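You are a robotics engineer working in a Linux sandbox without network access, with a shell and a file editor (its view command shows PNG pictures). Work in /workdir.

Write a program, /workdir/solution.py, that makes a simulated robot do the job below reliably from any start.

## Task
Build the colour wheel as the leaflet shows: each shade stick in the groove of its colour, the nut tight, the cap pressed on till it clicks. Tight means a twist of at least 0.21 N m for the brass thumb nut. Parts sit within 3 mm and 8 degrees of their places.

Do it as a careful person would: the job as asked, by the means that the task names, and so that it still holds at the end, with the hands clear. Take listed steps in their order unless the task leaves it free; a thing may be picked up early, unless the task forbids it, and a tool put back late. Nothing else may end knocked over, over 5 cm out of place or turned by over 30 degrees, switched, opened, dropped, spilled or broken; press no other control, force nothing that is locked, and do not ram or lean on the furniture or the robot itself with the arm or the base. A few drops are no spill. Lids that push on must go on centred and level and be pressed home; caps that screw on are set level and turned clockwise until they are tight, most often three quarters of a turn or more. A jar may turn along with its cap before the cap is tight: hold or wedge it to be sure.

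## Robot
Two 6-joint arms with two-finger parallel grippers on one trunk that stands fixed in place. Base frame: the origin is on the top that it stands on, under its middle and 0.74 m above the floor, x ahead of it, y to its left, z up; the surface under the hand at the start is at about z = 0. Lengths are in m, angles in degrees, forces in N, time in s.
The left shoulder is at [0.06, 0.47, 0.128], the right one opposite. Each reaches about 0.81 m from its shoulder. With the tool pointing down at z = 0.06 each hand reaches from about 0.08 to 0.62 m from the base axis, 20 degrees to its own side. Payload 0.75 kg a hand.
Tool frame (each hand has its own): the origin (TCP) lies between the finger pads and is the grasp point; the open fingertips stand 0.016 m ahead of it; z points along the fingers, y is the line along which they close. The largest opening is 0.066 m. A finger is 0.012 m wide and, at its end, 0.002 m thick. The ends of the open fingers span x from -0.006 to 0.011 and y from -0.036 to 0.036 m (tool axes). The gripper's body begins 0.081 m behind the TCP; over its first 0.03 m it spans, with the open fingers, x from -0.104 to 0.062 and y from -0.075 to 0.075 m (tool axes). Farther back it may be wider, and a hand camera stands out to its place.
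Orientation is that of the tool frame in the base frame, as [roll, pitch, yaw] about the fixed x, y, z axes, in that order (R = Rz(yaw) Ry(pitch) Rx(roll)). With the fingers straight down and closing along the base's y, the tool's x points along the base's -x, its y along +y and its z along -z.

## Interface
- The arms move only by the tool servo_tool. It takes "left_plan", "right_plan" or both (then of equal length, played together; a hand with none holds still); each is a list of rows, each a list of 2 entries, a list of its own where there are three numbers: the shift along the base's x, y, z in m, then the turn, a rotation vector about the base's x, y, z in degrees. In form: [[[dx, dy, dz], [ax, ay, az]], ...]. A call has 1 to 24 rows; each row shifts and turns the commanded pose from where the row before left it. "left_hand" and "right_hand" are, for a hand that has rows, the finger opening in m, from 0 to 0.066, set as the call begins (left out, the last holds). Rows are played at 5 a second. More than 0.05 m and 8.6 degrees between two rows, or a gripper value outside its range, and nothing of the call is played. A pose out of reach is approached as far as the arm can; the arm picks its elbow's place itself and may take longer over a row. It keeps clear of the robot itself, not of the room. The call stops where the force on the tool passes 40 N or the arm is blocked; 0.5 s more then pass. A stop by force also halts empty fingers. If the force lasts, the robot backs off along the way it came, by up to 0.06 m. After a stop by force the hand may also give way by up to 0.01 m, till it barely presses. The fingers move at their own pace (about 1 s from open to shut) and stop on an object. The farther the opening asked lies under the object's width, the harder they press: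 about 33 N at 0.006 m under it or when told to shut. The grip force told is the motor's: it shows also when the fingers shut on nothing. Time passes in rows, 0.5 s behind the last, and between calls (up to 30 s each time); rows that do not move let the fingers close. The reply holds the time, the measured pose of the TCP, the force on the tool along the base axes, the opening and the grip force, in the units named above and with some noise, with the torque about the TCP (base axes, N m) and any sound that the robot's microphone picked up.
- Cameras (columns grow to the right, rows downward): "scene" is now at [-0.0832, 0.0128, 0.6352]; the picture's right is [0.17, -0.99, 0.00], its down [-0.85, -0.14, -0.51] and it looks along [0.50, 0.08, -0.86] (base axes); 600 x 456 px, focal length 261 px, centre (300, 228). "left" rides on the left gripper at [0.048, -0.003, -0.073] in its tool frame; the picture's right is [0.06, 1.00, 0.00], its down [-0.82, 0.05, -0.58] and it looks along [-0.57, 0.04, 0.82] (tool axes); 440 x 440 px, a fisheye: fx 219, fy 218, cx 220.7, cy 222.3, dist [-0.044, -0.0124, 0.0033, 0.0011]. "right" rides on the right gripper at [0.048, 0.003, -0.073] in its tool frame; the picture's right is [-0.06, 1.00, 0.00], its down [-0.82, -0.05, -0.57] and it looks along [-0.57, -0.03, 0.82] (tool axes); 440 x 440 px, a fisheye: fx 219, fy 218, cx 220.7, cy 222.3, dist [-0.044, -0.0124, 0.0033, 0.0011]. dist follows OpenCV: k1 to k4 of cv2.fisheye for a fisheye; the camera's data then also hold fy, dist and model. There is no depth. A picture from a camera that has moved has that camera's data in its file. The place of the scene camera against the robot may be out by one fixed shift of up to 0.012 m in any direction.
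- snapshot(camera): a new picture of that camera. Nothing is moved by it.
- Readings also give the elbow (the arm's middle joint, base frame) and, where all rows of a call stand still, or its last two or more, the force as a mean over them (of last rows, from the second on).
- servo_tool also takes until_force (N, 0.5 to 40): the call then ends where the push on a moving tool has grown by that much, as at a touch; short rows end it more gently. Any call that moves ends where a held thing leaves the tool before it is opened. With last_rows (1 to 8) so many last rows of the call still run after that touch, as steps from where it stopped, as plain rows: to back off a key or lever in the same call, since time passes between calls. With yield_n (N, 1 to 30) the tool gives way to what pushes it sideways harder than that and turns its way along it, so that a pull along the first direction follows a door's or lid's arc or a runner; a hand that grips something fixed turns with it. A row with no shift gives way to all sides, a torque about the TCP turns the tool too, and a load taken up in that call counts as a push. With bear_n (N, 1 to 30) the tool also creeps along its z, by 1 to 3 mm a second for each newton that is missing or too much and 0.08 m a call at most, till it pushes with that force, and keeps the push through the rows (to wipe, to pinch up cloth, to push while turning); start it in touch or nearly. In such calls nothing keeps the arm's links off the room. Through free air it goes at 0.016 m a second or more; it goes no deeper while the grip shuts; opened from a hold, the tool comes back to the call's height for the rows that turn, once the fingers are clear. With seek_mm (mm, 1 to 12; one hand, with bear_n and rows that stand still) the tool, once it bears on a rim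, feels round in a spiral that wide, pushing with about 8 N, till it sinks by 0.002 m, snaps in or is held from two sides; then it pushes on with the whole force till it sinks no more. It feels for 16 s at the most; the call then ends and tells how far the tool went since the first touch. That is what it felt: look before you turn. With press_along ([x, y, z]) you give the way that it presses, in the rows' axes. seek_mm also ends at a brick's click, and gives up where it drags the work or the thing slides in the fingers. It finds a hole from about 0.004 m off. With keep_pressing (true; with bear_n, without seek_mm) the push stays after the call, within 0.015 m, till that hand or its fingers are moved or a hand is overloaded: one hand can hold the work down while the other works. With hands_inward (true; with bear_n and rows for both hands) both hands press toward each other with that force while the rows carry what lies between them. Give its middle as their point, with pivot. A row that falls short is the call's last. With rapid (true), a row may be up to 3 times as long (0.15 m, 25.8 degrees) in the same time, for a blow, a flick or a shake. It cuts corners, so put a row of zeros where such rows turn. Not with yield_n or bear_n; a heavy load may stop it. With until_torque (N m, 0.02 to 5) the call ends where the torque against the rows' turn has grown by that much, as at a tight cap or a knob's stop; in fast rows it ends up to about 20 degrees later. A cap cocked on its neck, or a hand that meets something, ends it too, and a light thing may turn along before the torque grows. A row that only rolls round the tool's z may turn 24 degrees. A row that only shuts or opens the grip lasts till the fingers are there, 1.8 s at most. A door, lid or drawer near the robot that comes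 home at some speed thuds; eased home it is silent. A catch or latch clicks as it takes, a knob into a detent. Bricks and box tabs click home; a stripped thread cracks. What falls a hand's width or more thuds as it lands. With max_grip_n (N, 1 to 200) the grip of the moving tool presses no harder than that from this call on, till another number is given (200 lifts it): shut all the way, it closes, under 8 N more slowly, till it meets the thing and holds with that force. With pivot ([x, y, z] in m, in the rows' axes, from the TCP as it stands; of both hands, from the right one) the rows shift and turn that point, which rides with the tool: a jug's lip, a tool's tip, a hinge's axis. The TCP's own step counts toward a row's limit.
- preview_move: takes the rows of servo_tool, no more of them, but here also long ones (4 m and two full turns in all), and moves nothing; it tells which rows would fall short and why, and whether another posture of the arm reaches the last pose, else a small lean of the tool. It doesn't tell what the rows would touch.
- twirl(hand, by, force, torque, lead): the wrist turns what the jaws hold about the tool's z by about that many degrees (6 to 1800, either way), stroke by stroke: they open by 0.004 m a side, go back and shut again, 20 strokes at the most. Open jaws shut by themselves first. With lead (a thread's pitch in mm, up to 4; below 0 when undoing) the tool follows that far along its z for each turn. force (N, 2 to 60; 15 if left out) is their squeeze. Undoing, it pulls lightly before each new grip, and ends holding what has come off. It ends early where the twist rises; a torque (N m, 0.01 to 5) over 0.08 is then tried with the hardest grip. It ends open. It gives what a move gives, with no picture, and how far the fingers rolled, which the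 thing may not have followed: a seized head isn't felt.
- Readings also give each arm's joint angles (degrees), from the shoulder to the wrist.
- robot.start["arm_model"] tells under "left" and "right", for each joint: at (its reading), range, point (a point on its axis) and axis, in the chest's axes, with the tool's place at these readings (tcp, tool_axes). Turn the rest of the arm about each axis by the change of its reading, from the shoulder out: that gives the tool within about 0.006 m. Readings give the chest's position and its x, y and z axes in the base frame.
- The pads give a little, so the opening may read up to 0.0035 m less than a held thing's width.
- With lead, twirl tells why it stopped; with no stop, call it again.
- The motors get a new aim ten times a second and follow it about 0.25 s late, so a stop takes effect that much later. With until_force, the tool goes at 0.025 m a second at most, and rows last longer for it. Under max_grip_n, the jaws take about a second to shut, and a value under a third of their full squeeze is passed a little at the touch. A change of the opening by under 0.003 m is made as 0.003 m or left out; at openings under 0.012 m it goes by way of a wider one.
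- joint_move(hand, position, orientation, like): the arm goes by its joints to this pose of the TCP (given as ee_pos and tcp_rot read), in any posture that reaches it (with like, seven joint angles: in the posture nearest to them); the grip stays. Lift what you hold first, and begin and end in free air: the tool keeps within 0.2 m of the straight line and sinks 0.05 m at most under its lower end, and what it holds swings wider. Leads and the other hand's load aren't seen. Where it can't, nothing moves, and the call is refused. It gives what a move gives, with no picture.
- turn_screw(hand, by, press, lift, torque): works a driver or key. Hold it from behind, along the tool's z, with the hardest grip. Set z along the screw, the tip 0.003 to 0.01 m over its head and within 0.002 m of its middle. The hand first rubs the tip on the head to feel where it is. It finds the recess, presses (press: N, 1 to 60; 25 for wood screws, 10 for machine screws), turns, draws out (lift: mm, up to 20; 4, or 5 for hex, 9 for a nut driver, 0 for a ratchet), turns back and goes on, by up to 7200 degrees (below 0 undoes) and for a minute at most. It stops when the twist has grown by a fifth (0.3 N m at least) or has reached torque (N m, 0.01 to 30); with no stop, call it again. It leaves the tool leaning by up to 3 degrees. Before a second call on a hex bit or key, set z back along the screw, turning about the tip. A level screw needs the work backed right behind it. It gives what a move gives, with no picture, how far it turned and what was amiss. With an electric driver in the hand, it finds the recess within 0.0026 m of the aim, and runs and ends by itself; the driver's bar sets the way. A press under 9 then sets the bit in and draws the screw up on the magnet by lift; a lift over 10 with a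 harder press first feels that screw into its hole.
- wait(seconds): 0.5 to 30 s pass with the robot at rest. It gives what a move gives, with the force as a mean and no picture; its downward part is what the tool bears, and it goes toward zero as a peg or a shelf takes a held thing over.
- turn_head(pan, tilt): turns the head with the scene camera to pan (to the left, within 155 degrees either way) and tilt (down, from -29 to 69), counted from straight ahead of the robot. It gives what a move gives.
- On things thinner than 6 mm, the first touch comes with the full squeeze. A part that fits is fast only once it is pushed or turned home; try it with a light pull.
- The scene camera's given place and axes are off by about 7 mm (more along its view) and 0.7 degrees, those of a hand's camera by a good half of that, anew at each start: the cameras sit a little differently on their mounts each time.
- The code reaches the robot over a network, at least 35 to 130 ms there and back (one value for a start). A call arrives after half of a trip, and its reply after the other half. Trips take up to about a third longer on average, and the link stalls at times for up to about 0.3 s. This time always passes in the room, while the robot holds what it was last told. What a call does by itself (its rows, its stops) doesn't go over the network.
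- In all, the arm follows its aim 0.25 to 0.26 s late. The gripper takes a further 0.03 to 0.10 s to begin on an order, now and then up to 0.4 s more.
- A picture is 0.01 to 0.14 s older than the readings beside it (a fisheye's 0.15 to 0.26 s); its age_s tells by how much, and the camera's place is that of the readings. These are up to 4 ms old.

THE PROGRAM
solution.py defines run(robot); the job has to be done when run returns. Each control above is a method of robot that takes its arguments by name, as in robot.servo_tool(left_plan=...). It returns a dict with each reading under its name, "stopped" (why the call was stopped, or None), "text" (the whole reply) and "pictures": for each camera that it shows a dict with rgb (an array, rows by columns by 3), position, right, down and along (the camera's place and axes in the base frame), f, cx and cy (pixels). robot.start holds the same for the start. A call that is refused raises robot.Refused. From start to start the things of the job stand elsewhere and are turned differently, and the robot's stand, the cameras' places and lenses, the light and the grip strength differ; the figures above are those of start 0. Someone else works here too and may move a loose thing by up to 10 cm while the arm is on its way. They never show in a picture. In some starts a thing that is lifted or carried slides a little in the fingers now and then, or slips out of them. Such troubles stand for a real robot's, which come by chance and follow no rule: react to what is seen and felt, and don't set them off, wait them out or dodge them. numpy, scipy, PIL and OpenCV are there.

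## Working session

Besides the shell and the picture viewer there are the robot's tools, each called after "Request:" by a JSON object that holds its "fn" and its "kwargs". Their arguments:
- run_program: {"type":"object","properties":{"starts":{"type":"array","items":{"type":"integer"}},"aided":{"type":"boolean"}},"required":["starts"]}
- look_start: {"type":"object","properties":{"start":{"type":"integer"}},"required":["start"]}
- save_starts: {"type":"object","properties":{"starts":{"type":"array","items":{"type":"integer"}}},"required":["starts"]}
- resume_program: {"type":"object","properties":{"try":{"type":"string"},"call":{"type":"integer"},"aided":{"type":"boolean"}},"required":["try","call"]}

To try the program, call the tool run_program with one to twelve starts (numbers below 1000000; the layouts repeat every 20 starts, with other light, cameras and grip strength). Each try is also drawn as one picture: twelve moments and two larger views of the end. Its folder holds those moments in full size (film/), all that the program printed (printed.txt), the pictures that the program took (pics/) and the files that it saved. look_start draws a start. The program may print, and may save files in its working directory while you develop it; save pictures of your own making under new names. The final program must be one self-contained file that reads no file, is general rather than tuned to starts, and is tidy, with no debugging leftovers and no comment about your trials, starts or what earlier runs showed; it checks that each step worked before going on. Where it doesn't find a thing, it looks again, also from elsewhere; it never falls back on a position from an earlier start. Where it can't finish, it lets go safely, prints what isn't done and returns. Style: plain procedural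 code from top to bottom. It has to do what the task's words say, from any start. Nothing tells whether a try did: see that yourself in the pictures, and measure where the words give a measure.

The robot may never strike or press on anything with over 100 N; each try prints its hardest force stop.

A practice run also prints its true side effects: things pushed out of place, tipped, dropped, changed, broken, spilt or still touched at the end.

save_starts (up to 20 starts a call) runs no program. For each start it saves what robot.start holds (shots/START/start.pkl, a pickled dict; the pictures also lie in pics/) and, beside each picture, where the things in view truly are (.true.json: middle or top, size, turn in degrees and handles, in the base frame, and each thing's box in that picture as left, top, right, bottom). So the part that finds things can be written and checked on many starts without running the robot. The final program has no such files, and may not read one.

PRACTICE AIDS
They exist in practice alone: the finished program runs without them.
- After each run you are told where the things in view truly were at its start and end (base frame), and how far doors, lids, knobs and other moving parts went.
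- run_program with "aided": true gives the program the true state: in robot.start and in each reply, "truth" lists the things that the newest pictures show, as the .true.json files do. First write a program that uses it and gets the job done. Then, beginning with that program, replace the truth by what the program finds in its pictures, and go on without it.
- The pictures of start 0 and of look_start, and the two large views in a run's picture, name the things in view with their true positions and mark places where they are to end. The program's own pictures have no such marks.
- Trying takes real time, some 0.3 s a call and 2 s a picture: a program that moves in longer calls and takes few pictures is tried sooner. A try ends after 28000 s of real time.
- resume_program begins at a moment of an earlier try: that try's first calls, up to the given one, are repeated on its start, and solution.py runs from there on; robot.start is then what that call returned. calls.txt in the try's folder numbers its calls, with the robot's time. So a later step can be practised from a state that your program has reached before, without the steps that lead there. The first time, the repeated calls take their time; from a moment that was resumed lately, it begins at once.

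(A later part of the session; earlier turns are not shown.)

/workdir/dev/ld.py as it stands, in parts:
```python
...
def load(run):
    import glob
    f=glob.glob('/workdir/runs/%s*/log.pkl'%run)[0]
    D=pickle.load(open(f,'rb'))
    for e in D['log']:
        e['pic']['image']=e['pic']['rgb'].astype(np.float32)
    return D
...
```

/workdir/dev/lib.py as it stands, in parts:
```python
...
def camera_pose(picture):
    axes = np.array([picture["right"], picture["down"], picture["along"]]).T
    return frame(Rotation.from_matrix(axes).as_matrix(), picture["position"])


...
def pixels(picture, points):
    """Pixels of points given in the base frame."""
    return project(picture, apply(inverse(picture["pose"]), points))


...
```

```bash
cd /workdir && sed -n 1,420p solution.py
```

```text
"""Builds the colour wheel: twelve shade sticks, cover, sleeve, washer, nut and cap."""
import cv2
import numpy as np
from scipy.ndimage import map_coordinates
from scipy.optimize import least_squares
from scipy.spatial import cKDTree
from scipy.spatial.transform import Rotation

HANDS = ("left", "right")
UP = np.array([0.0, 0.0, 1.0])
DEG = np.pi / 180


class Trouble(Exception):
    """A step that cannot be finished."""


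# ---------------------------------------------------------------- geometry

def unit(v):
    v = np.asarray(v, float)
    return v / (np.linalg.norm(v, axis=-1, keepdims=True) + 1e-12)


def rotation(vector):
    return cv2.Rodrigues(np.asarray(vector, float))[0]


def turn_z(angle):
    return rotation([0, 0, angle])


def frame(axes=None, origin=(0, 0, 0)):
    pose = np.eye(4)
    if axes is not None:
        pose[:3, :3] = axes
    pose[:3, 3] = origin
    return pose


def inverse(pose):
    return frame(pose[:3, :3].T, -pose[:3, :3].T @ pose[:3, 3])


def apply(pose, points):
    return np.asarray(points, float) @ pose[:3, :3].T + pose[:3, 3]


def nudge(v):
    """The pose of a small shift v[:3] and turn v[3:]."""
    return frame(rotation(v[3:]), v[:3])


def shifted(pose, shift):
    return frame(pose[:3, :3], pose[:3, 3] + shift)


def gap(to, start):
    """Shift and rotation vector, in base axes, that lead from one pose to another."""
    turn = to[:3, :3] @ start[:3, :3].T
    sine = 0.5 * np.array([turn[2, 1] - turn[1, 2], turn[0, 2] - turn[2, 0], turn[1, 0] - turn[0, 1]])
    size, cosine = np.linalg.norm(sine), 0.5 * (np.trace(turn) - 1)
    if cosine < -0.9:
        return np.r_[to[:3, 3] - start[:3, 3], Rotation.from_matrix(turn).as_rotvec()]
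    return np.r_[to[:3, 3] - start[:3, 3], sine * (np.arctan2(size, cosine) / size if size > 1e-12 else 1)]


def wrap(angle):
    return (angle + np.pi) % (2 * np.pi) - np.pi


def bearing(v):
    return np.arctan2(v[1], v[0])


def level(angle):
    return np.array([np.cos(angle), np.sin(angle), 0.0])


def ring(radius, height, count):
    angles = np.arange(count) * 2 * np.pi / count
    return np.c_[radius * np.cos(angles), radius * np.sin(angles), np.full(count, height)]


def tool_axes(heading, lean=0.0):
    """Fingers down, the camera looking towards heading; lean tips the fingers that way too."""
    return turn_z(heading) @ rotation([0, -lean, 0]) @ np.diag([-1.0, 1.0, -1.0])


# ---------------------------------------------------------------- arms

JOINTS = [0, 1, 3, 4, 5, 6]
JOINT_LOW = np.array([-170, -95, 25, -100, 14, -172]) * DEG
JOINT_HIGH = np.array([170, 66, 150, 100, 121, 172]) * DEG
ARMS = {}
WORLD = {}


def set_up(robot):
    """Notes each arm's geometry; joint offsets and camera mounts are calibrated later."""
    start = robot.start
    WORLD.clear()
    WORLD.update(robot=robot, reply=start, views=[], places={}, built=[], rails=[], heard=[], shift=np.zeros(3),
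                 attempt=0, dice=np.random.RandomState(0))
    chest = frame(np.array(start["chest axes"]).T, start["chest position"])
    for hand in HANDS:
        model = start["arm_model"][hand]
        tcp = chest @ frame(Rotation.from_matrix(np.array(model["tool_axes"]).T).as_matrix(), model["tcp"])
        mount = inverse(tcp) @ camera_pose(start["pictures"][hand])
        ARMS[hand] = arm = dict(
            axes=unit(np.array(model["axis"])[JOINTS] @ chest[:3, :3].T),
            points=apply(chest, np.array(model["point"])[JOINTS]),
            zero=np.array(model["at"])[JOINTS] * DEG, tcp=tcp, aim=tcp.copy(),
            told_mount=mount, mount=mount.copy(), offsets=np.zeros(6), sag=np.zeros(6), drag=np.zeros(6), load=None, held=np.eye(4))
        arm["q"] = arm["zero"].copy()
        arm["shoulder"] = arm["points"][1]


def forward(hand, q):
    """Pose of the TCP at joint angles q, and its Jacobian."""
    arm = ARMS[hand]
    turn, shift = np.eye(3), np.zeros(3)
    axes, points = np.empty((6, 3)), np.empty((6, 3))
    for j in range(6):
        axes[j], points[j] = turn @ arm["axes"][j], turn @ arm["points"][j] + shift
        turn = turn @ rotation(arm["axes"][j] * (q[j] - arm["zero"][j]))
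        shift = points[j] - turn @ arm["points"][j]
    pose = frame(turn, shift) @ arm["tcp"]
    return pose, np.vstack([np.cross(axes, pose[:3, 3] - points).T, axes.T])


def solve(hand, pose, seed):
    """Joint angles near seed that give the pose, or None."""
    q = np.array(seed, float)
    for _ in range(25):
        here, jacobian = forward(hand, q)
        error = gap(pose, here)
        if np.abs(error).max() < 1e-6:
            return q
        step = np.linalg.solve(jacobian.T @ jacobian + 1e-7 * np.eye(6), jacobian.T @ error)
        q += step / max(1, np.abs(step).max() / 0.5)
    return None


def posture(hand, pose, margin=0.0):
    """Motor angles that truly bring the TCP to the pose, elbow up, or None if out of range."""
    arm = ARMS[hand]
    wrist = pose[:3, 3] - 0.2 * pose[:3, 2] - arm["shoulder"]
    if np.linalg.norm(wrist) > 0.602:
        return None
    side = arm["axes"][0, 2]
    seed = np.array([side * bearing(wrist), 0.3, 1.3, 0, 1.3, side * wrap(bearing(wrist) - bearing(pose[:3, 1]) + np.pi / 2)])
    q = solve(hand, pose, seed)
    if q is None:
        return None
    q = wrap(q - arm["offsets"])
    return q if np.all(q > JOINT_LOW + margin) and np.all(q < JOINT_HIGH - margin) else None


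def hand_pose(hand):
    arm = ARMS[hand]
    return forward(hand, arm["q"] + arm["offsets"])[0]


def lag(hand, q, way):
    """How far each joint trails its aim, through weight and friction, when it runs this way."""
    reach = 0.306 * np.sin(q[1] + 0.197) + 0.3 * np.sin(q[1] + q[2])
    middle = np.array([0, 0.15 - 3.2 * reach, -0.4, 0, 0, 0])
    friction = np.array([0.15, 0.28 + 2.0 * reach, 0.53, 0.16, 0.27, 0.22])
    return (middle + friction * way) * DEG + ARMS[hand]["sag"] + ARMS[hand]["drag"] * way


def note(reply):
    """Takes in the readings of a reply."""
    WORLD["reply"] = reply
    WORLD["heard"] += [line for line in reply["text"].split("\n") if line.startswith("heard")]
    for hand in HANDS:
        arm = ARMS[hand]
        told = np.array(reply[hand + "_joint angles"])[JOINTS] * DEG
        axes = Rotation.from_euler("xyz", reply[hand + "_tcp_rot"], degrees=True).as_matrix()
        q = solve(hand, frame(axes, reply[hand + "_ee_pos"]), told)
        arm["q"] = told if q is None or np.abs(q - told).max() > DEG else q
    return reply


def reading(hand, name):
    return np.array(WORLD["reply"][hand + "_" + name])


def complain(hand, reason):
    """A stop is trouble, unless fingers that carry nothing have only slid off what they turned."""
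    if ARMS[hand]["load"] or "left the tool" not in reason:
        raise Trouble(reason.split(";")[0])


def play(hand, aims, opening=None, rest=0, **options):
    """Sends the aim through these poses; returns the last reply. A stop that was not asked for is trouble."""
    arm = ARMS[hand]
    rows, last = [], arm["aim"]
    for aim in aims:
        step = gap(aim, last)
        parts = int(max(np.linalg.norm(step[:3]) / 0.049, np.linalg.norm(step[3:]) / (8.5 * DEG))) + 1
        rows += [[(step[:3] / parts).tolist(), (step[3:] / parts / DEG).tolist()]] * parts
        last = aim
    rows += [[[0, 0, 0], [0, 0, 0]]] * rest
    if opening is not None:
        options[hand + "_hand"] = float(opening)
    arm["aim"] = last
    for first in range(0, len(rows), 24):
        reply = note(WORLD["robot"].servo_tool(**{hand + "_plan": rows[first:first + 24]}, **options))
        options.pop(hand + "_hand", None)
        if reply["stopped"] or "out of reach" in reply["text"]:
            arm["aim"] = forward(hand, arm["q"])[0]
            if not {"until_force", "until_torque", "bear_n"} & set(options):
                complain(hand, reply["stopped"] or "the %s arm fell short" % hand)
            break
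    return reply


def line(hand, q, goal, pace=0.03, bow=0.0):
    """Motor angles along the way from posture q to a pose; bow bends the way to its left."""
    offsets = ARMS[hand]["offsets"]
    start = forward(hand, q + offsets)[0]
    way = gap(goal, start)
    end = solve(hand, goal, q + offsets) if np.linalg.norm(way[3:]) < 20 * DEG and np.linalg.norm(way[:3]) < 0.05 else None
    end = posture(hand, goal) if end is None else end - offsets
    if end is None or np.any(end < JOINT_LOW - [0, 0, 8 * DEG, 0, 0, 0] - 2 * DEG) or np.any(end > JOINT_HIGH + 2 * DEG):
        raise Trouble("a pose is out of the %s arm's reach" % hand)
    swing = max(np.linalg.norm(way[3:]), abs(end[5] - q[5] - end[0] + q[0]), np.abs(end - q).max() / 1.5)
    count = int(max((np.linalg.norm(way[:3]) + 2 * abs(bow)) / pace, swing / (8 * DEG))) + 1
    path = []
    for share in np.arange(1, count) / count:
        between = q + share * (end - q) + offsets
        place = start[:3, 3] + share * way[:3] + 4 * share * (1 - share) * bow * unit(np.cross(UP, way[:3]))
        exact = solve(hand, frame(forward(hand, between)[0][:3, :3], place), between)
        path.append((between if exact is None or exact[2] < 20 * DEG else exact) - offsets)
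    return path + [end]


def running(q, before):
    """The way that each joint runs between two postures, 0 for one that stands."""
    return np.sign(q - before) * (np.abs(q - before) > 0.04 * DEG)


def follow(hand, path, **options):
    """Runs through these motor angles, taking up the slack first and leading each joint by its friction."""
    path = [ARMS[hand]["q"]] + path
    ways = [running(q, before) for before, q in zip(path, path[1:])]
    return play(hand, [forward(hand, q + lag(hand, q, way))[0] for q, way in zip(path, ways[:1] + ways)], **options)


def move(hand, goal, pace=0.03, **options):
    """Moves the TCP along a straight line to a true pose."""
    return follow(hand, line(hand, ARMS[hand]["q"], goal, pace), rest=2, **options)


def aim_at(hand, q):
    """Gives the arm these joint angles as its aim, whatever it was told before."""
    arm, aim = ARMS[hand], forward(hand, q)[0]
    try:
        reply = note(WORLD["robot"].joint_move(hand=hand, position=aim[:3, 3].tolist(), like=(np.insert(q, 2, 0) / DEG).tolist(),
                                               orientation=Rotation.from_matrix(aim[:3, :3]).as_euler("xyz", degrees=True).tolist()))
    except WORLD["robot"].Refused:
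        reply = play(hand, [aim], rest=1)
    arm["aim"] = forward(hand, arm["q"])[0] if reply["stopped"] else aim
    if reply["stopped"]:
        complain(hand, reply["stopped"])


def relax(hand):
    """Lets the arm stand where it is without pushing or pulling."""
    aim_at(hand, ARMS[hand]["q"] + lag(hand, ARMS[hand]["q"], 0))


def step(hand, goal):
    """A short and exact move by the joints; its miss corrects the model of their sag and friction."""
    arm = ARMS[hand]
    q = line(hand, arm["q"], goal)[-1]
    way = running(q, arm["q"])
    aim_at(hand, q + lag(hand, q, way))
    note(WORLD["robot"].wait(seconds=0.5))
    if np.linalg.norm(gap(goal, hand_pose(hand))[:3]) < 0.005:
        miss = 0.12 * np.clip(q - arm["q"], -0.5 * DEG, 0.5 * DEG)
        arm.update(sag=arm["sag"] + miss * np.abs(way), drag=arm["drag"] + miss * way)


def settle(hand, goal, sideways=0.0006):
    """Comes down to the goal from just above it, again and again until the load stands on the spot."""
    held = ARMS[hand]["held"]
    for attempt in range(7):
        if attempt:
            step(hand, shifted(goal, UP * 0.005))
        step(hand, goal)
        error = gap(goal @ held, hand_pose(hand) @ held)
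        if np.hypot(*error[:2]) < sideways * (1 + 0.12 * attempt) and abs(error[2]) < 0.0015:
            return


def lower(hand, goal):
    """Steps down to the goal, and a little further if the arm stops short of it."""
    step(hand, goal)
    short = hand_pose(hand)[2, 3] - goal[2, 3]
    if short > 0.0015:
        step(hand, shifted(goal, -UP * min(short / 2, 0.002)))


def set_fingers(hand, opening, **options):
    play(hand, [], opening, rest=2, **options)
    return float(reading(hand, "gripper_width"))

# ---------------------------------------------------------------- cameras

def camera_pose(picture):
    axes = np.array([picture["right"], picture["down"], picture["along"]]).T
    return frame(Rotation.from_matrix(axes).as_matrix(), picture["position"])


def look(camera):
    """A new picture, with the camera's calibrated pose."""
    picture = dict(WORLD["robot"].snapshot(camera=camera)["pictures"][camera])
    picture.update(image=picture["rgb"].astype(np.float32), pose=camera_pose(picture))
    if camera in HANDS:
        picture.update(hand=camera, q=ARMS[camera]["q"], opening=float(reading(camera, "gripper_width")),
                       pose=hand_pose(camera) @ ARMS[camera]["mount"])
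    return picture


def project(picture, points):
    """Pixels of points given in the camera's frame."""
    x, y, z = np.moveaxis(np.asarray(points, float), -1, 0)
    if "dist" in picture:
        radius = np.hypot(x, y) + 1e-12
        angle = np.arctan2(radius, z)
        scale = angle * np.polyval(np.r_[picture["dist"][::-1], 1], np.minimum(angle, 1.3) ** 2) / radius
    else:
        scale = 1 / np.maximum(z, 1e-6)
    return np.stack([x * scale * picture["f"] + picture["cx"], y * scale * picture.get("fy", picture["f"]) + picture["cy"]], -1)


def pixels(picture, points):
    """Pixels of points given in the base frame."""
    return project(picture, apply(inverse(picture["pose"]), points))


def rays(picture, uv):
    """Lines of sight of pixels, in the camera's frame."""
    uv = np.asarray(uv, float)
    x, y = (uv[..., 0] - picture["cx"]) / picture["f"], (uv[..., 1] - picture["cy"]) / picture.get("fy", picture["f"])
    if "dist" not in picture:
        return unit(np.stack([x, y, np.ones_like(x)], -1))
    angle = radius = np.hypot(x, y) + 1e-12
    for _ in range(8):
        angle = radius / np.polyval(np.r_[picture["dist"][::-1], 1], np.minimum(angle, 1.3) ** 2)
    return np.stack([x / radius * np.sin(angle), y / radius * np.sin(angle), np.cos(angle)], -1)


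def sample(image, uv):
    where = [uv[..., 1].ravel(), uv[..., 0].ravel()]
    layers = [map_coordinates(image[..., c], where, order=1, mode="nearest") for c in range(image.shape[2])]
    return np.stack(layers, -1).reshape(uv.shape[:-1] + (-1,))


def tint(rgb):
    """Two hue coordinates that shadows hardly change, and a weak measure of brightness."""
    red, green, blue = np.moveaxis(np.asarray(rgb, np.float32), -1, 0)
    total = red + green + blue + 30
    return np.stack([(red - green) / total, (blue - 0.5 * (red + green)) / total, 0.08 * np.log(total)], -1)


def tone(rgb):
    """Colours on a scale where light and colour cast only add a constant, with hue counting for more than brightness."""
    logs = np.log(np.asarray(rgb, np.float32) + 20)
    return logs - 0.6 * logs.mean(-1, keepdims=True)


def plan_view(picture, plane, half_x, half_y, cell):
    """The picture laid flat on a plane (rows along its x), and the base-frame point of each cell."""
    grid = np.stack(np.meshgrid(np.arange(-half_x, half_x + cell / 2, cell), np.arange(-half_y, half_y + cell / 2, cell), 0.0,
                                indexing="ij"), -1)[:, :, 0]
    points = apply(plane, grid)
    uv = pixels(picture, points).astype(np.float32)
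    return cv2.remap(picture["image"], uv[..., 0], uv[..., 1], cv2.INTER_LINEAR), points


def likeness(tints, uv, expected):
    """Correlation between the tints at sets of pixels and the expected ones."""
    rows, columns = tints.shape[:2]
    seen = tints[np.clip(np.rint(uv[..., 1]).astype(int), 0, rows - 1), np.clip(np.rint(uv[..., 0]).astype(int), 0, columns - 1)]
    seen, expected = seen - seen.mean(-2, keepdims=True), expected - expected.mean(0)
    return (seen * expected).sum((-1, -2)) / np.sqrt((seen ** 2).sum((-1, -2)) * (expected ** 2).sum() + 1e-9)


def in_view(picture, uv):
    rows, columns = picture["image"].shape[:2]
    if "dist" in picture:
        return np.hypot(uv[..., 0] - picture["cx"], uv[..., 1] - picture["cy"]) < 0.48 * rows
    return (uv > 1).all(-1) & (uv[..., 0] < columns - 2) & (uv[..., 1] < rows - 2)


def rough_fit(picture, scale, pose, spots, colours, reach, spread):
    """Moves a pose (in the camera's frame), first by up to reach pixels, to where its spots show these colours."""
    image = cv2.GaussianBlur(scale(picture["image"]), (0, 0), 1.0)
    uv = project(picture, apply(pose, spots))
    keep = in_view(picture, uv)
    if keep.sum() < 25:
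        return pose
    spots, expected, uv = spots[keep], scale(colours)[keep], uv[keep]
    steps = np.arange(-reach, reach + 1, 2.0)
    shifts = np.stack(np.meshgrid(steps, steps), -1).reshape(-1, 2)
    shift = shifts[likeness(image, uv + shifts[:, None], expected).argmax()]
    pose = nudge(np.r_[0, 0, 0, np.cross(rays(picture, uv.mean(0)), rays(picture, uv.mean(0) + shift))]) @ pose
    dice = np.random.RandomState(0)
    for size in (1, 1, 0.7, 0.5, 0.35, 0.25):
        tries = dice.randn(300, 6) * spread * size
        moved = np.einsum("nij,pj->npi", Rotation.from_rotvec(tries[:, 3:]).as_matrix(), spots) + tries[:, None, :3]
        scores = likeness(image, project(picture, apply(pose, moved)), expected)
        pose = pose @ nudge(tries[np.argsort(-scores)[:6]].mean(0))
    return pose
```

Request:
{"fn": "run_program", "kwargs": {"starts": [200,203,206,209,212,217], "aided": false}}

```text
start 200: the program ran to its end; ended at 1068 s after 775 calls; force stops 0; side effects: none; picture: runs/061_start200/film.png
truly, at the start (base frame, m): wheel stand middle [0.319, 0.002, 0.071], turned -91.0 degrees; red shade stick middle [0.347, 0.253, 0.019], turned 89.0 degrees; orange shade stick middle [0.379, -0.227, 0.019], turned -91.0 degrees; yellow shade stick middle [0.215, 0.256, 0.019], turned 89.0 degrees; green shade stick middle [0.247, -0.224, 0.019], turned -91.0 degrees; teal shade stick middle [0.435, 0.251, 0.019], turned 89.0 degrees; blue shade stick middle [0.291, -0.225, 0.019], turned -91.0 degrees; purple shade stick middle [0.259, 0.255, 0.019], turned 89.0 degrees; pink shade stick middle [0.423, -0.228, 0.019], turned -91.0 degrees; brown shade stick middle [0.203, -0.223, 0.019], turned -91.0 degrees; black shade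 stick middle [0.391, 0.252, 0.019], turned 89.0 degrees; grey shade stick middle [0.335, -0.226, 0.019], turned -91.0 degrees; white shade stick middle [0.303, 0.254, 0.019], turned 89.0 degrees; black wheel cover middle [0.392, 0.147, 0.019], turned -91.0 degrees; pink grip sleeve middle [0.446, -0.154, 0.026], turned 139.0 degrees; wide washer middle [0.316, -0.136, 0.017], turned -91.0 degrees
truly, at the end (base frame, m): wheel stand middle [0.319, 0.001, 0.071], turned -93.0 degrees; red shade stick middle [0.385, -0.003, 0.048], turned -3.0 degrees; orange shade stick middle [0.374, -0.035, 0.048], turned -34.0 degrees; yellow shade stick middle [0.348, -0.058, 0.048], turned -65.0 degrees; green shade stick middle [0.315, -0.064, 0.048], turned -93.0 degrees; teal shade stick middle [0.282, -0.054, 0.048], turned -123.0 degrees; blue shade stick middle [0.259, -0.028, 0.048], turned -153.0 degrees; purple shade stick middle [0.252, 0.006, 0.048], turned 177.0 degrees; pink shade stick middle [0.264, 0.038, 0.048], turned 147.0 degrees; brown shade stick middle [0.289, 0.061, 0.048], turned 117.0 degrees; black shade stick middle [0.323, 0.067, 0.048], turned 87.0 degrees; grey shade stick middle [0.356, 0.057, 0.048], turned 57.0 degrees; white shade stick middle [0.378, 0.031, 0.048], turned 27.0 degrees; black wheel cover middle [0.319, 0.001, 0.059], turned -7.0 degrees; pink grip sleeve middle [0.319, 0.001, 0.088], turned -178.0 degrees; wide washer middle [0.319, 0.001, 0.107], turned -39.0 degrees
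The nut took a twist of 0.34 N m.
The wheel is built: the sticks lie in their grooves, the nut is tight and the cap has clicked.

start 203: the program ran to its end; ended at 979 s after 726 calls; force stops 0; side effects: none; picture: runs/061_start203/film.png
truly, at the start (base frame, m): wheel stand middle [0.283, -0.021, 0.071], turned 86.0 degrees; red shade stick middle [0.287, 0.25, 0.019], turned 90.0 degrees; orange shade stick middle [0.331, -0.23, 0.019], turned -90.0 degrees; yellow shade stick middle [0.155, 0.25, 0.019], turned 90.0 degrees; green shade stick middle [0.199, -0.23, 0.019], turned -90.0 degrees; teal shade stick middle [0.375, 0.25, 0.019], turned 90.0 degrees; blue shade stick middle [0.243, -0.23, 0.019], turned -90.0 degrees; purple shade stick middle [0.199, 0.25, 0.019], turned 90.0 degrees; pink shade stick middle [0.375, -0.23, 0.019], turned -90.0 degrees; brown shade stick middle [0.155, -0.23, 0.019], turned -90.0 degrees; black shade stick middle [0.331, 0.25, 0.019], turned 90.0 degrees; grey shade stick middle [0.287, -0.23, 0.019], turned -90.0 degrees; white shade stick middle [0.243, 0.25, 0.019], turned 90.0 degrees; black wheel cover middle [0.326, 0.129, 0.019], turned -8.0 degrees; pink grip sleeve middle [0.362, -0.155, 0.026], turned 178.0 degrees; wide washer middle [0.265, -0.14, 0.017], turned -90.0 degrees
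truly, at the end (base frame, m): wheel stand middle [0.284, -0.02, 0.071], turned 86.0 degrees; red shade stick middle [0.217, -0.015, 0.048], turned 176.0 degrees; orange shade stick middle [0.229, 0.017, 0.048], turned 146.0 degrees; yellow shade stick middle [0.255, 0.04, 0.048], turned 116.0 degrees; green shade stick middle [0.289, 0.046, 0.048], turned 86.0 degrees; teal shade stick middle [0.322, 0.035, 0.048], turned 56.0 degrees; blue shade stick middle [0.343, 0.008, 0.048], turned 26.0 degrees; purple shade stick middle [0.35, -0.026, 0.048], turned -4.0 degrees; pink shade stick middle [0.339, -0.059, 0.048], turned -34.0 degrees; brown shade stick middle [0.312, -0.08, 0.048], turned -64.0 degrees; black shade stick middle [0.278, -0.087, 0.048], turned -94.0 degrees; grey shade stick middle [0.246, -0.075, 0.048], turned -125.0 degrees; white shade stick middle [0.224, -0.049, 0.048], turned -154.0 degrees; black wheel cover middle [0.284, -0.02, 0.059], turned 74.0 degrees; pink grip sleeve middle [0.283, -0.021, 0.088], turned -152.0 degrees; wide washer middle [0.284, -0.02, 0.107], turned 118.0 degrees
The nut took a twist of 0.33 N m.
The wheel is built: the sticks lie in their grooves, the nut is tight and the cap has clicked.

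start 206: the program ran to its end; ended at 1145 s after 798 calls; force stops 0; side effects: none; picture: runs/061_start206/film.png
truly, at the start (base frame, m): wheel stand middle [0.265, -0.052, 0.071], turned -90.0 degrees; red shade stick middle [0.287, 0.2, 0.019], turned 90.0 degrees; orange shade stick middle [0.331, -0.279, 0.019], turned -90.0 degrees; yellow shade stick middle [0.155, 0.2, 0.019], turned 90.0 degrees; green shade stick middle [0.199, -0.279, 0.019], turned -90.0 degrees; teal shade stick middle [0.375, 0.2, 0.019], turned 90.0 degrees; blue shade stick middle [0.243, -0.279, 0.019], turned -90.0 degrees; purple shade stick middle [0.199, 0.2, 0.019], turned 90.0 degrees; pink shade stick middle [0.375, -0.279, 0.019], turned -90.0 degrees; brown shade stick middle [0.155, -0.279, 0.019], turned -90.0 degrees; black shade stick middle [0.331, 0.2, 0.019], turned 90.0 degrees; grey shade stick middle [0.287, -0.279, 0.019], turned -90.0 degrees; white shade stick middle [0.243, 0.2, 0.019], turned 90.0 degrees; black wheel cover middle [0.335, 0.095, 0.019], turned -90.0 degrees; pink grip sleeve middle [0.421, -0.163, 0.018], turned -38.0 degrees; wide washer middle [0.265, -0.19, 0.017], turned -90.0 degrees
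truly, at the end (base frame, m): wheel stand middle [0.265, -0.051, 0.071], turned -91.0 degrees; red shade stick middle [0.332, -0.052, 0.048], turned 0.0 degrees; orange shade stick middle [0.322, -0.085, 0.048], turned -31.0 degrees; yellow shade stick middle [0.298, -0.109, 0.048], turned -61.0 degrees; green shade stick middle [0.264, -0.118, 0.048], turned -91.0 degrees; teal shade stick middle [0.231, -0.108, 0.048], turned -121.0 degrees; blue shade stick middle [0.207, -0.083, 0.048], turned -151.0 degrees; purple shade stick middle [0.199, -0.05, 0.048], turned 179.0 degrees; pink shade stick middle [0.209, -0.017, 0.048], turned 149.0 degrees; brown shade stick middle [0.233, 0.007, 0.048], turned 120.0 degrees; black shade stick middle [0.267, 0.016, 0.048], turned 89.0 degrees; grey shade stick middle [0.3, 0.006, 0.048], turned 59.0 degrees; white shade stick middle [0.323, -0.019, 0.048], turned 29.0 degrees; black wheel cover middle [0.265, -0.051, 0.059], turned -92.0 degrees; pink grip sleeve middle [0.265, -0.051, 0.088], turned -24.0 degrees; wide washer middle [0.266, -0.051, 0.107], turned 21.0 degrees
Trouble with the washer: the washer is not seen in its place.
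The nut took a twist of 0.34 N m.
The wheel is built: the sticks lie in their grooves, the nut is tight and the cap has clicked.

start 209: the program ran to its end; ended at 1114 s after 803 calls; force stops 0; side effects: none; picture: runs/061_start209/film.png
truly, at the start (base frame, m): wheel stand middle [0.365, -0.052, 0.071], turned -90.0 degrees; red shade stick middle [0.387, 0.2, 0.019], turned 90.0 degrees; orange shade stick middle [0.431, -0.279, 0.019], turned -90.0 degrees; yellow shade stick middle [0.255, 0.2, 0.019], turned 90.0 degrees; green shade stick middle [0.299, -0.279, 0.019], turned -90.0 degrees; teal shade stick middle [0.475, 0.2, 0.019], turned 90.0 degrees; blue shade stick middle [0.343, -0.279, 0.019], turned -90.0 degrees; purple shade stick middle [0.299, 0.2, 0.019], turned 90.0 degrees; pink shade stick middle [0.475, -0.279, 0.019], turned -90.0 degrees; brown shade stick middle [0.255, -0.279, 0.019], turned -90.0 degrees; black shade stick middle [0.431, 0.2, 0.019], turned 90.0 degrees; grey shade stick middle [0.387, -0.279, 0.019], turned -90.0 degrees; white shade stick middle [0.343, 0.2, 0.019], turned 90.0 degrees; black wheel cover middle [0.435, 0.095, 0.019], turned -90.0 degrees; pink grip sleeve middle [0.503, -0.164, 0.026], turned 37.0 degrees; wide washer middle [0.365, -0.19, 0.017], turned -90.0 degrees
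truly, at the end (base frame, m): wheel stand middle [0.364, -0.05, 0.071], turned -92.0 degrees; red shade stick middle [0.431, -0.053, 0.048], turned -2.0 degrees; orange shade stick middle [0.42, -0.086, 0.048], turned -32.0 degrees; yellow shade stick middle [0.395, -0.109, 0.048], turned -62.0 degrees; green shade stick middle [0.362, -0.116, 0.048], turned -91.0 degrees; teal shade stick middle [0.328, -0.106, 0.048], turned -122.0 degrees; blue shade stick middle [0.305, -0.08, 0.048], turned -152.0 degrees; purple shade stick middle [0.298, -0.047, 0.048], turned 178.0 degrees; pink shade stick middle [0.309, -0.014, 0.048], turned 148.0 degrees; brown shade stick middle [0.334, 0.009, 0.048], turned 118.0 degrees; black shade stick middle [0.368, 0.016, 0.048], turned 88.0 degrees; grey shade stick middle [0.4, 0.006, 0.048], turned 58.0 degrees; white shade stick middle [0.423, -0.019, 0.048], turned 27.0 degrees; black wheel cover middle [0.364, -0.05, 0.059], turned -94.0 degrees; pink grip sleeve middle [0.364, -0.05, 0.088], turned -1.0 degrees; wide washer middle [0.364, -0.05, 0.107], turned -35.0 degrees
The nut took a twist of 0.28 N m.
The wheel is built: the sticks lie in their grooves, the nut is tight and the cap has clicked.

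start 212: the program ran to its end; ended at 1024 s after 788 calls; force stops 0; side effects: none; picture: runs/061_start212/film.png
truly, at the start (base frame, m): wheel stand middle [0.37, 0.007, 0.071], turned -90.0 degrees; red shade stick middle [0.392, 0.258, 0.019], turned 90.0 degrees; orange shade stick middle [0.436, -0.221, 0.019], turned -90.0 degrees; yellow shade stick middle [0.26, 0.258, 0.019], turned 90.0 degrees; green shade stick middle [0.304, -0.221, 0.019], turned -90.0 degrees; teal shade stick middle [0.48, 0.258, 0.019], turned 90.0 degrees; blue shade stick middle [0.348, -0.221, 0.019], turned -90.0 degrees; purple shade stick middle [0.304, 0.258, 0.019], turned 90.0 degrees; pink shade stick middle [0.48, -0.221, 0.019], turned -90.0 degrees; brown shade stick middle [0.26, -0.221, 0.019], turned -90.0 degrees; black shade stick middle [0.436, 0.258, 0.019], turned 90.0 degrees; grey shade stick middle [0.392, -0.221, 0.019], turned -90.0 degrees; white shade stick middle [0.348, 0.258, 0.019], turned 90.0 degrees; black wheel cover middle [0.44, 0.154, 0.019], turned -90.0 degrees; pink grip sleeve middle [0.501, -0.026, 0.026], turned -149.0 degrees; wide washer middle [0.37, -0.131, 0.017], turned -90.0 degrees
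truly, at the end (base frame, m): wheel stand middle [0.37, 0.006, 0.071], turned -91.0 degrees; red shade stick middle [0.436, 0.006, 0.048], turned 0.0 degrees; orange shade stick middle [0.427, -0.028, 0.048], turned -31.0 degrees; yellow shade stick middle [0.402, -0.052, 0.048], turned -61.0 degrees; green shade stick middle [0.369, -0.06, 0.048], turned -91.0 degrees; teal shade stick middle [0.335, -0.051, 0.048], turned -122.0 degrees; blue shade stick middle [0.312, -0.026, 0.048], turned -151.0 degrees; purple shade stick middle [0.303, 0.008, 0.048], turned 179.0 degrees; pink shade stick middle [0.313, 0.04, 0.048], turned 150.0 degrees; brown shade stick middle [0.338, 0.065, 0.048], turned 119.0 degrees; black shade stick middle [0.371, 0.073, 0.048], turned 89.0 degrees; grey shade stick middle [0.404, 0.064, 0.048], turned 59.0 degrees; white shade stick middle [0.428, 0.039, 0.048], turned 29.0 degrees; black wheel cover middle [0.37, 0.006, 0.059], turned -93.0 degrees; pink grip sleeve middle [0.37, 0.006, 0.088], turned -154.0 degrees; brass thumb nut middle [0.37, 0.006, 0.116], turned -78.0 degrees
Trouble with the washer: the washer is not in the fingers as it should be.
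The nut took a twist of 0.34 N m.
The wheel is built: the sticks lie in their grooves, the nut is tight and the cap has clicked.

start 217: the program ran to its end; ended at 1048 s after 764 calls; force stops 0; side effects: none; picture: runs/061_start217/film.png
truly, at the start (base frame, m): wheel stand middle [0.317, 0.002, 0.071], turned -89.0 degrees; red shade stick middle [0.337, 0.254, 0.019], turned 91.0 degrees; orange shade stick middle [0.386, -0.225, 0.019], turned -89.0 degrees; yellow shade stick middle [0.205, 0.252, 0.019], turned 91.0 degrees; green shade stick middle [0.254, -0.226, 0.019], turned -89.0 degrees; teal shade stick middle [0.425, 0.255, 0.019], turned 91.0 degrees; blue shade stick middle [0.298, -0.226, 0.019], turned -89.0 degrees; purple shade stick middle [0.249, 0.253, 0.019], turned 91.0 degrees; pink shade stick middle [0.43, -0.224, 0.019], turned -89.0 degrees; brown shade stick middle [0.21, -0.227, 0.019], turned -89.0 degrees; black shade stick middle [0.381, 0.254, 0.019], turned 91.0 degrees; grey shade stick middle [0.342, -0.225, 0.019], turned -89.0 degrees; white shade stick middle [0.293, 0.253, 0.019], turned 91.0 degrees; black wheel cover middle [0.386, 0.15, 0.019], turned -89.0 degrees; pink grip sleeve middle [0.425, -0.043, 0.026], turned -97.0 degrees; wide washer middle [0.319, -0.136, 0.017], turned -89.0 degrees
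truly, at the end (base frame, m): wheel stand middle [0.318, 0.002, 0.071], turned -89.0 degrees; red shade stick middle [0.384, 0.002, 0.048], turned 1.0 degrees; orange shade stick middle [0.376, -0.031, 0.048], turned -29.0 degrees; yellow shade stick middle [0.352, -0.055, 0.048], turned -59.0 degrees; green shade stick middle [0.319, -0.064, 0.048], turned -91.0 degrees; teal shade stick middle [0.285, -0.056, 0.048], turned -119.0 degrees; blue shade stick middle [0.261, -0.032, 0.048], turned -149.0 degrees; purple shade stick middle [0.252, 0.001, 0.048], turned -179.0 degrees; pink shade stick middle [0.261, 0.035, 0.048], turned 151.0 degrees; brown shade stick middle [0.284, 0.059, 0.048], turned 121.0 degrees; black shade stick middle [0.317, 0.068, 0.048], turned 91.0 degrees; grey shade stick middle [0.351, 0.06, 0.048], turned 61.0 degrees; white shade stick middle [0.375, 0.036, 0.048], turned 31.0 degrees; black wheel cover middle [0.318, 0.002, 0.06], turned 3.0 degrees; pink grip sleeve middle [0.318, 0.002, 0.088], turned -40.0 degrees; wide washer middle [0.318, 0.002, 0.107], turned -29.0 degrees
The nut took a twist of 0.36 N m.
The wheel is built: the sticks lie in their grooves, the nut is tight and the cap has clicked.
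```

View /workdir/runs/061_start212/film.png

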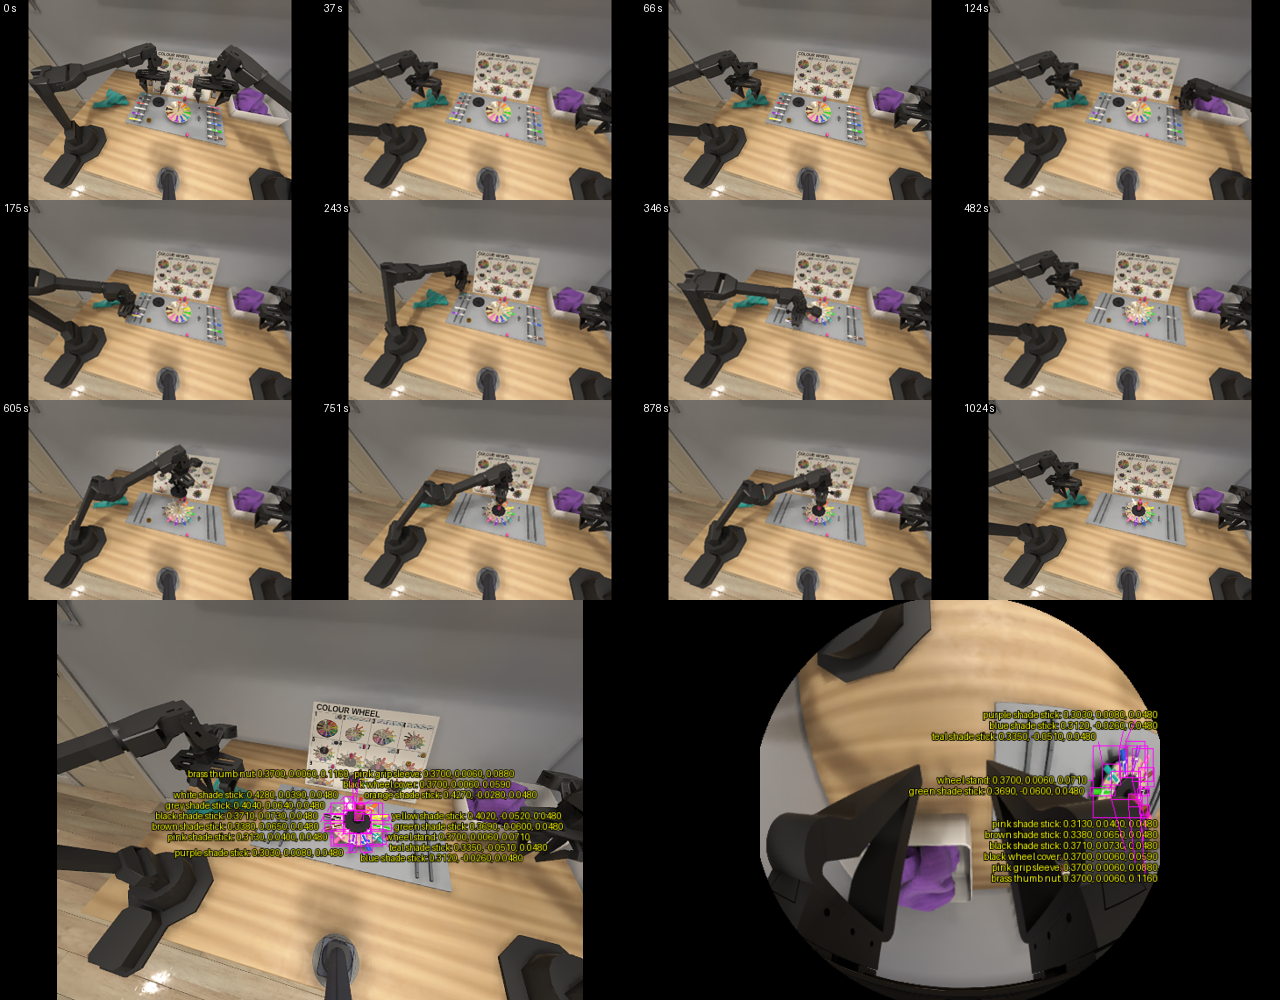

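View /workdir/runs/061_start206/film.png

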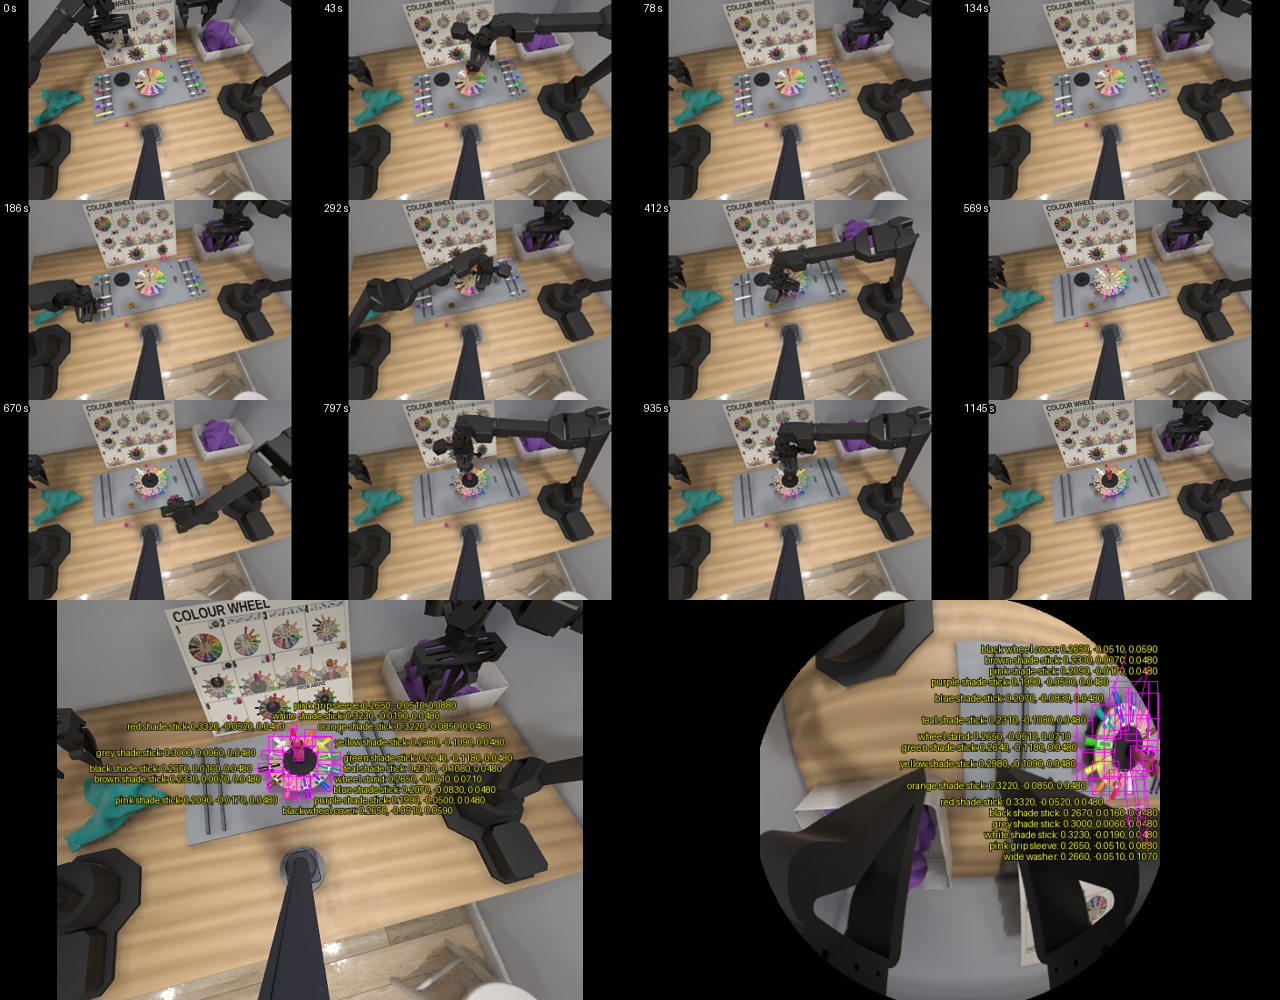

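```bash
cd /workdir && ls runs/061_start212 runs/061_start212/film && ls runs/061_start212/pics | tail -20 && grep -n -i "heard\|click" runs/061_start212/calls.txt | tail; tail -5 runs/061_start212/calls.txt | cut -c1-300
```

```text
runs/061_start212:
calls.txt
film
film.png
pics
printed.txt
solution.py

runs/061_start212/film:
00_0s.png
01_37s.png
02_66s.png
03_124s.png
04_175s.png
05_243s.png
06_346s.png
07_482s.png
08_605s.png
09_751s.png
10_878s.png
11_1024s.png
786_left.json
786_left.png
790_right.json
790_right.png
794_right.json
794_right.png
797_right.json
797_right.png
802_right.json
802_right.png
805_right.json
805_right.png
806_right.json
806_right.png
821_right.json
821_right.png
826_right.json
826_right.png
839_right.json
839_right.png
784 1018.0 s servo_tool
785 1018.1 s snapshot
786 1018.9 s joint_move
787 1019.7 s joint_move
788 1023.5 s servo_tool
```

```bash
cd /workdir && md5sum solution.py && cat > dev/ends.py <<'EOF'
"""Crops of the post from the last hand-camera pictures of the given runs."""
import sys, json, glob, os, re
import numpy as np, cv2
sys.path.insert(0, "/workdir/dev")
import lib
rows = []
for spec in sys.argv[1:]:
    run, x, y = spec.split(",")
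    files = sorted(glob.glob("/workdir/runs/%s/pics/*.png" % run), key=lambda f: int(os.path.basename(f).split("_")[0]))
    files = [f for f in files if "scene" not in f][-5:]
    tiles = []
    for f in files:
        d = json.load(open(f[:-4] + ".json"))
        im = cv2.imread(f)
        d["pose"] = lib.camera_pose(d)
        u, v = lib.pixels(d, np.array([float(x), float(y), 0.112]))
        u, v = int(np.clip(u, 65, 375)), int(np.clip(v, 65, 375))
        t = cv2.resize(im[v - 65:v + 65, u - 65:u + 65], None, fx=2, fy=2, interpolation=cv2.INTER_CUBIC)
        cv2.putText(t, run[4:] + " " + os.path.basename(f)[:-4], (3, 14), 0, 0.45, (0, 255, 255), 1)
        tiles.append(t)
    rows.append(np.hstack(tiles))
cv2.imwrite("/tmp/ends.png", np.vstack(rows))
EOF
python3 dev/ends.py 061_start200,0.319,0.001 061_start203,0.284,-0.02 061_start206,0.265,-0.051 061_start209,0.364,-0.05 061_start212,0.37,0.006 061_start217,0.318,0.002; ls -la /tmp/ends.png
```

```text
cc6b689e97d91389498e957af9e86435  solution.py
-rw-r--r-- 1 agent agent 2754886 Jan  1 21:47 /tmp/ends.png
```

```bash
cd /workdir && cat src/n_main.py && ls src
```

```text
# ---------------------------------------------------------------- the job

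def free_hand(hand):
    """Rids a hand of its load without letting it fall, and lifts it clear."""
    arm = ARMS[hand]
    relax(hand)
    if arm["load"] and reading(hand, "gripper_width") < 0.006:
        arm.update(load=None, held=np.eye(4))
    if arm["load"]:
        foot = (inverse(WORLD["wheel"]) @ hand_pose(hand) @ arm["held"])[:3, 3]
        if arm["load"] in SHAPES and np.hypot(*foot[:2]) < 0.004 and foot[2] < POST_HEIGHT - 0.003:
            let_go(hand)
        else:
            set_down(hand)
    elif reading(hand, "grip_force") > 3:
        set_fingers(hand, min(reading(hand, "gripper_width") + 0.016, 0.066))
        move(hand, raised(hand, hand_pose(hand), hand_pose(hand)[2, 3] + 0.025), 0.01)


def view_place(name):
    """A close picture of a part's place on the wheel, once the head has seen where the wheel stands."""
    rough, score = spot_wheel(look_over())
    if score > 0.5 and np.linalg.norm(gap(rough, WORLD["wheel"]) * np.repeat([1, 0.08], 3)) > 0.015:
        WORLD["wheel"] = rough
    return look_down(apply(WORLD["wheel"] @ seat(name), outline(name).mean(0)), 0.13, 15 * (name in SHAPES))


def build(name, doubted=False):
    """Brings a part to its place and makes it fast there; after any trouble it looks again and starts anew."""
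    for attempt in range(8):
        try:
            hand, WORLD["attempt"] = None, attempt
            if attempt or doubted:
                for each in HANDS:
                    free_hand(each)
            if not ((attempt or doubted) and in_place(view_place(name), name)):
                if attempt or name in SHAPES or name not in WORLD["places"]:
                    locate(name)
                hand, hold = pick(name)
                (seat_stick if name in COLOURS else put_on_post)(hand, hold)
            WORLD["places"].pop(name, None)
            if name == "nut":
                WORLD["built"].append(name)
                tighten_nut()
            if name == "cap":
                press_cap(hand)
            WORLD["places"].pop(name, None)
            WORLD["built"] += [name] * (name not in WORLD["built"])
            return
        except (Trouble, np.linalg.LinAlgError) as trouble:
            WORLD["built"] = [other for other in WORLD["built"] if other != name]
            print("Trouble with the %s: %s." % (title(name), trouble))
    raise Trouble("the %s could not be put in its place" % title(name))


def check_sticks():
    """Makes sure that all sticks still lie in their grooves before they are covered."""
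    picture = look_down(WORLD["wheel"][:3, 3], 0.16)
    for colour in COLOURS:
        if not in_place(picture, colour):
            WORLD["built"].remove(colour)
            build(colour, True)


def run(robot):
    set_up(robot)
    try:
        get_ready()
        for colour in COLOURS:
            build(colour)
        check_sticks()
        for name in SHAPES:
            build(name)
        print("The wheel is built: the sticks lie in their grooves, the nut is tight and the cap has clicked.")
    except (Trouble, np.linalg.LinAlgError) as trouble:
        print("Stopped: %s. Not done: %s." % (trouble, ", ".join(title(name) for name in PARTS if name not in WORLD["built"])))
    for hand in HANDS:
        try:
            free_hand(hand)
            park(hand)
        except Trouble as trouble:
            print("The %s hand is not clear: %s." % (hand, trouble))
a_geom.py
b_arm.py
c_cam.py
d_wheel.py
dbg.py
e_stick.py
f_round.py
g_way.py
h_plan.py
i_find.py
j_ready.py
k_sticks.py
l_search.py
m_nut.py
n_main.py
x1.py
x7.py
x8.py
```

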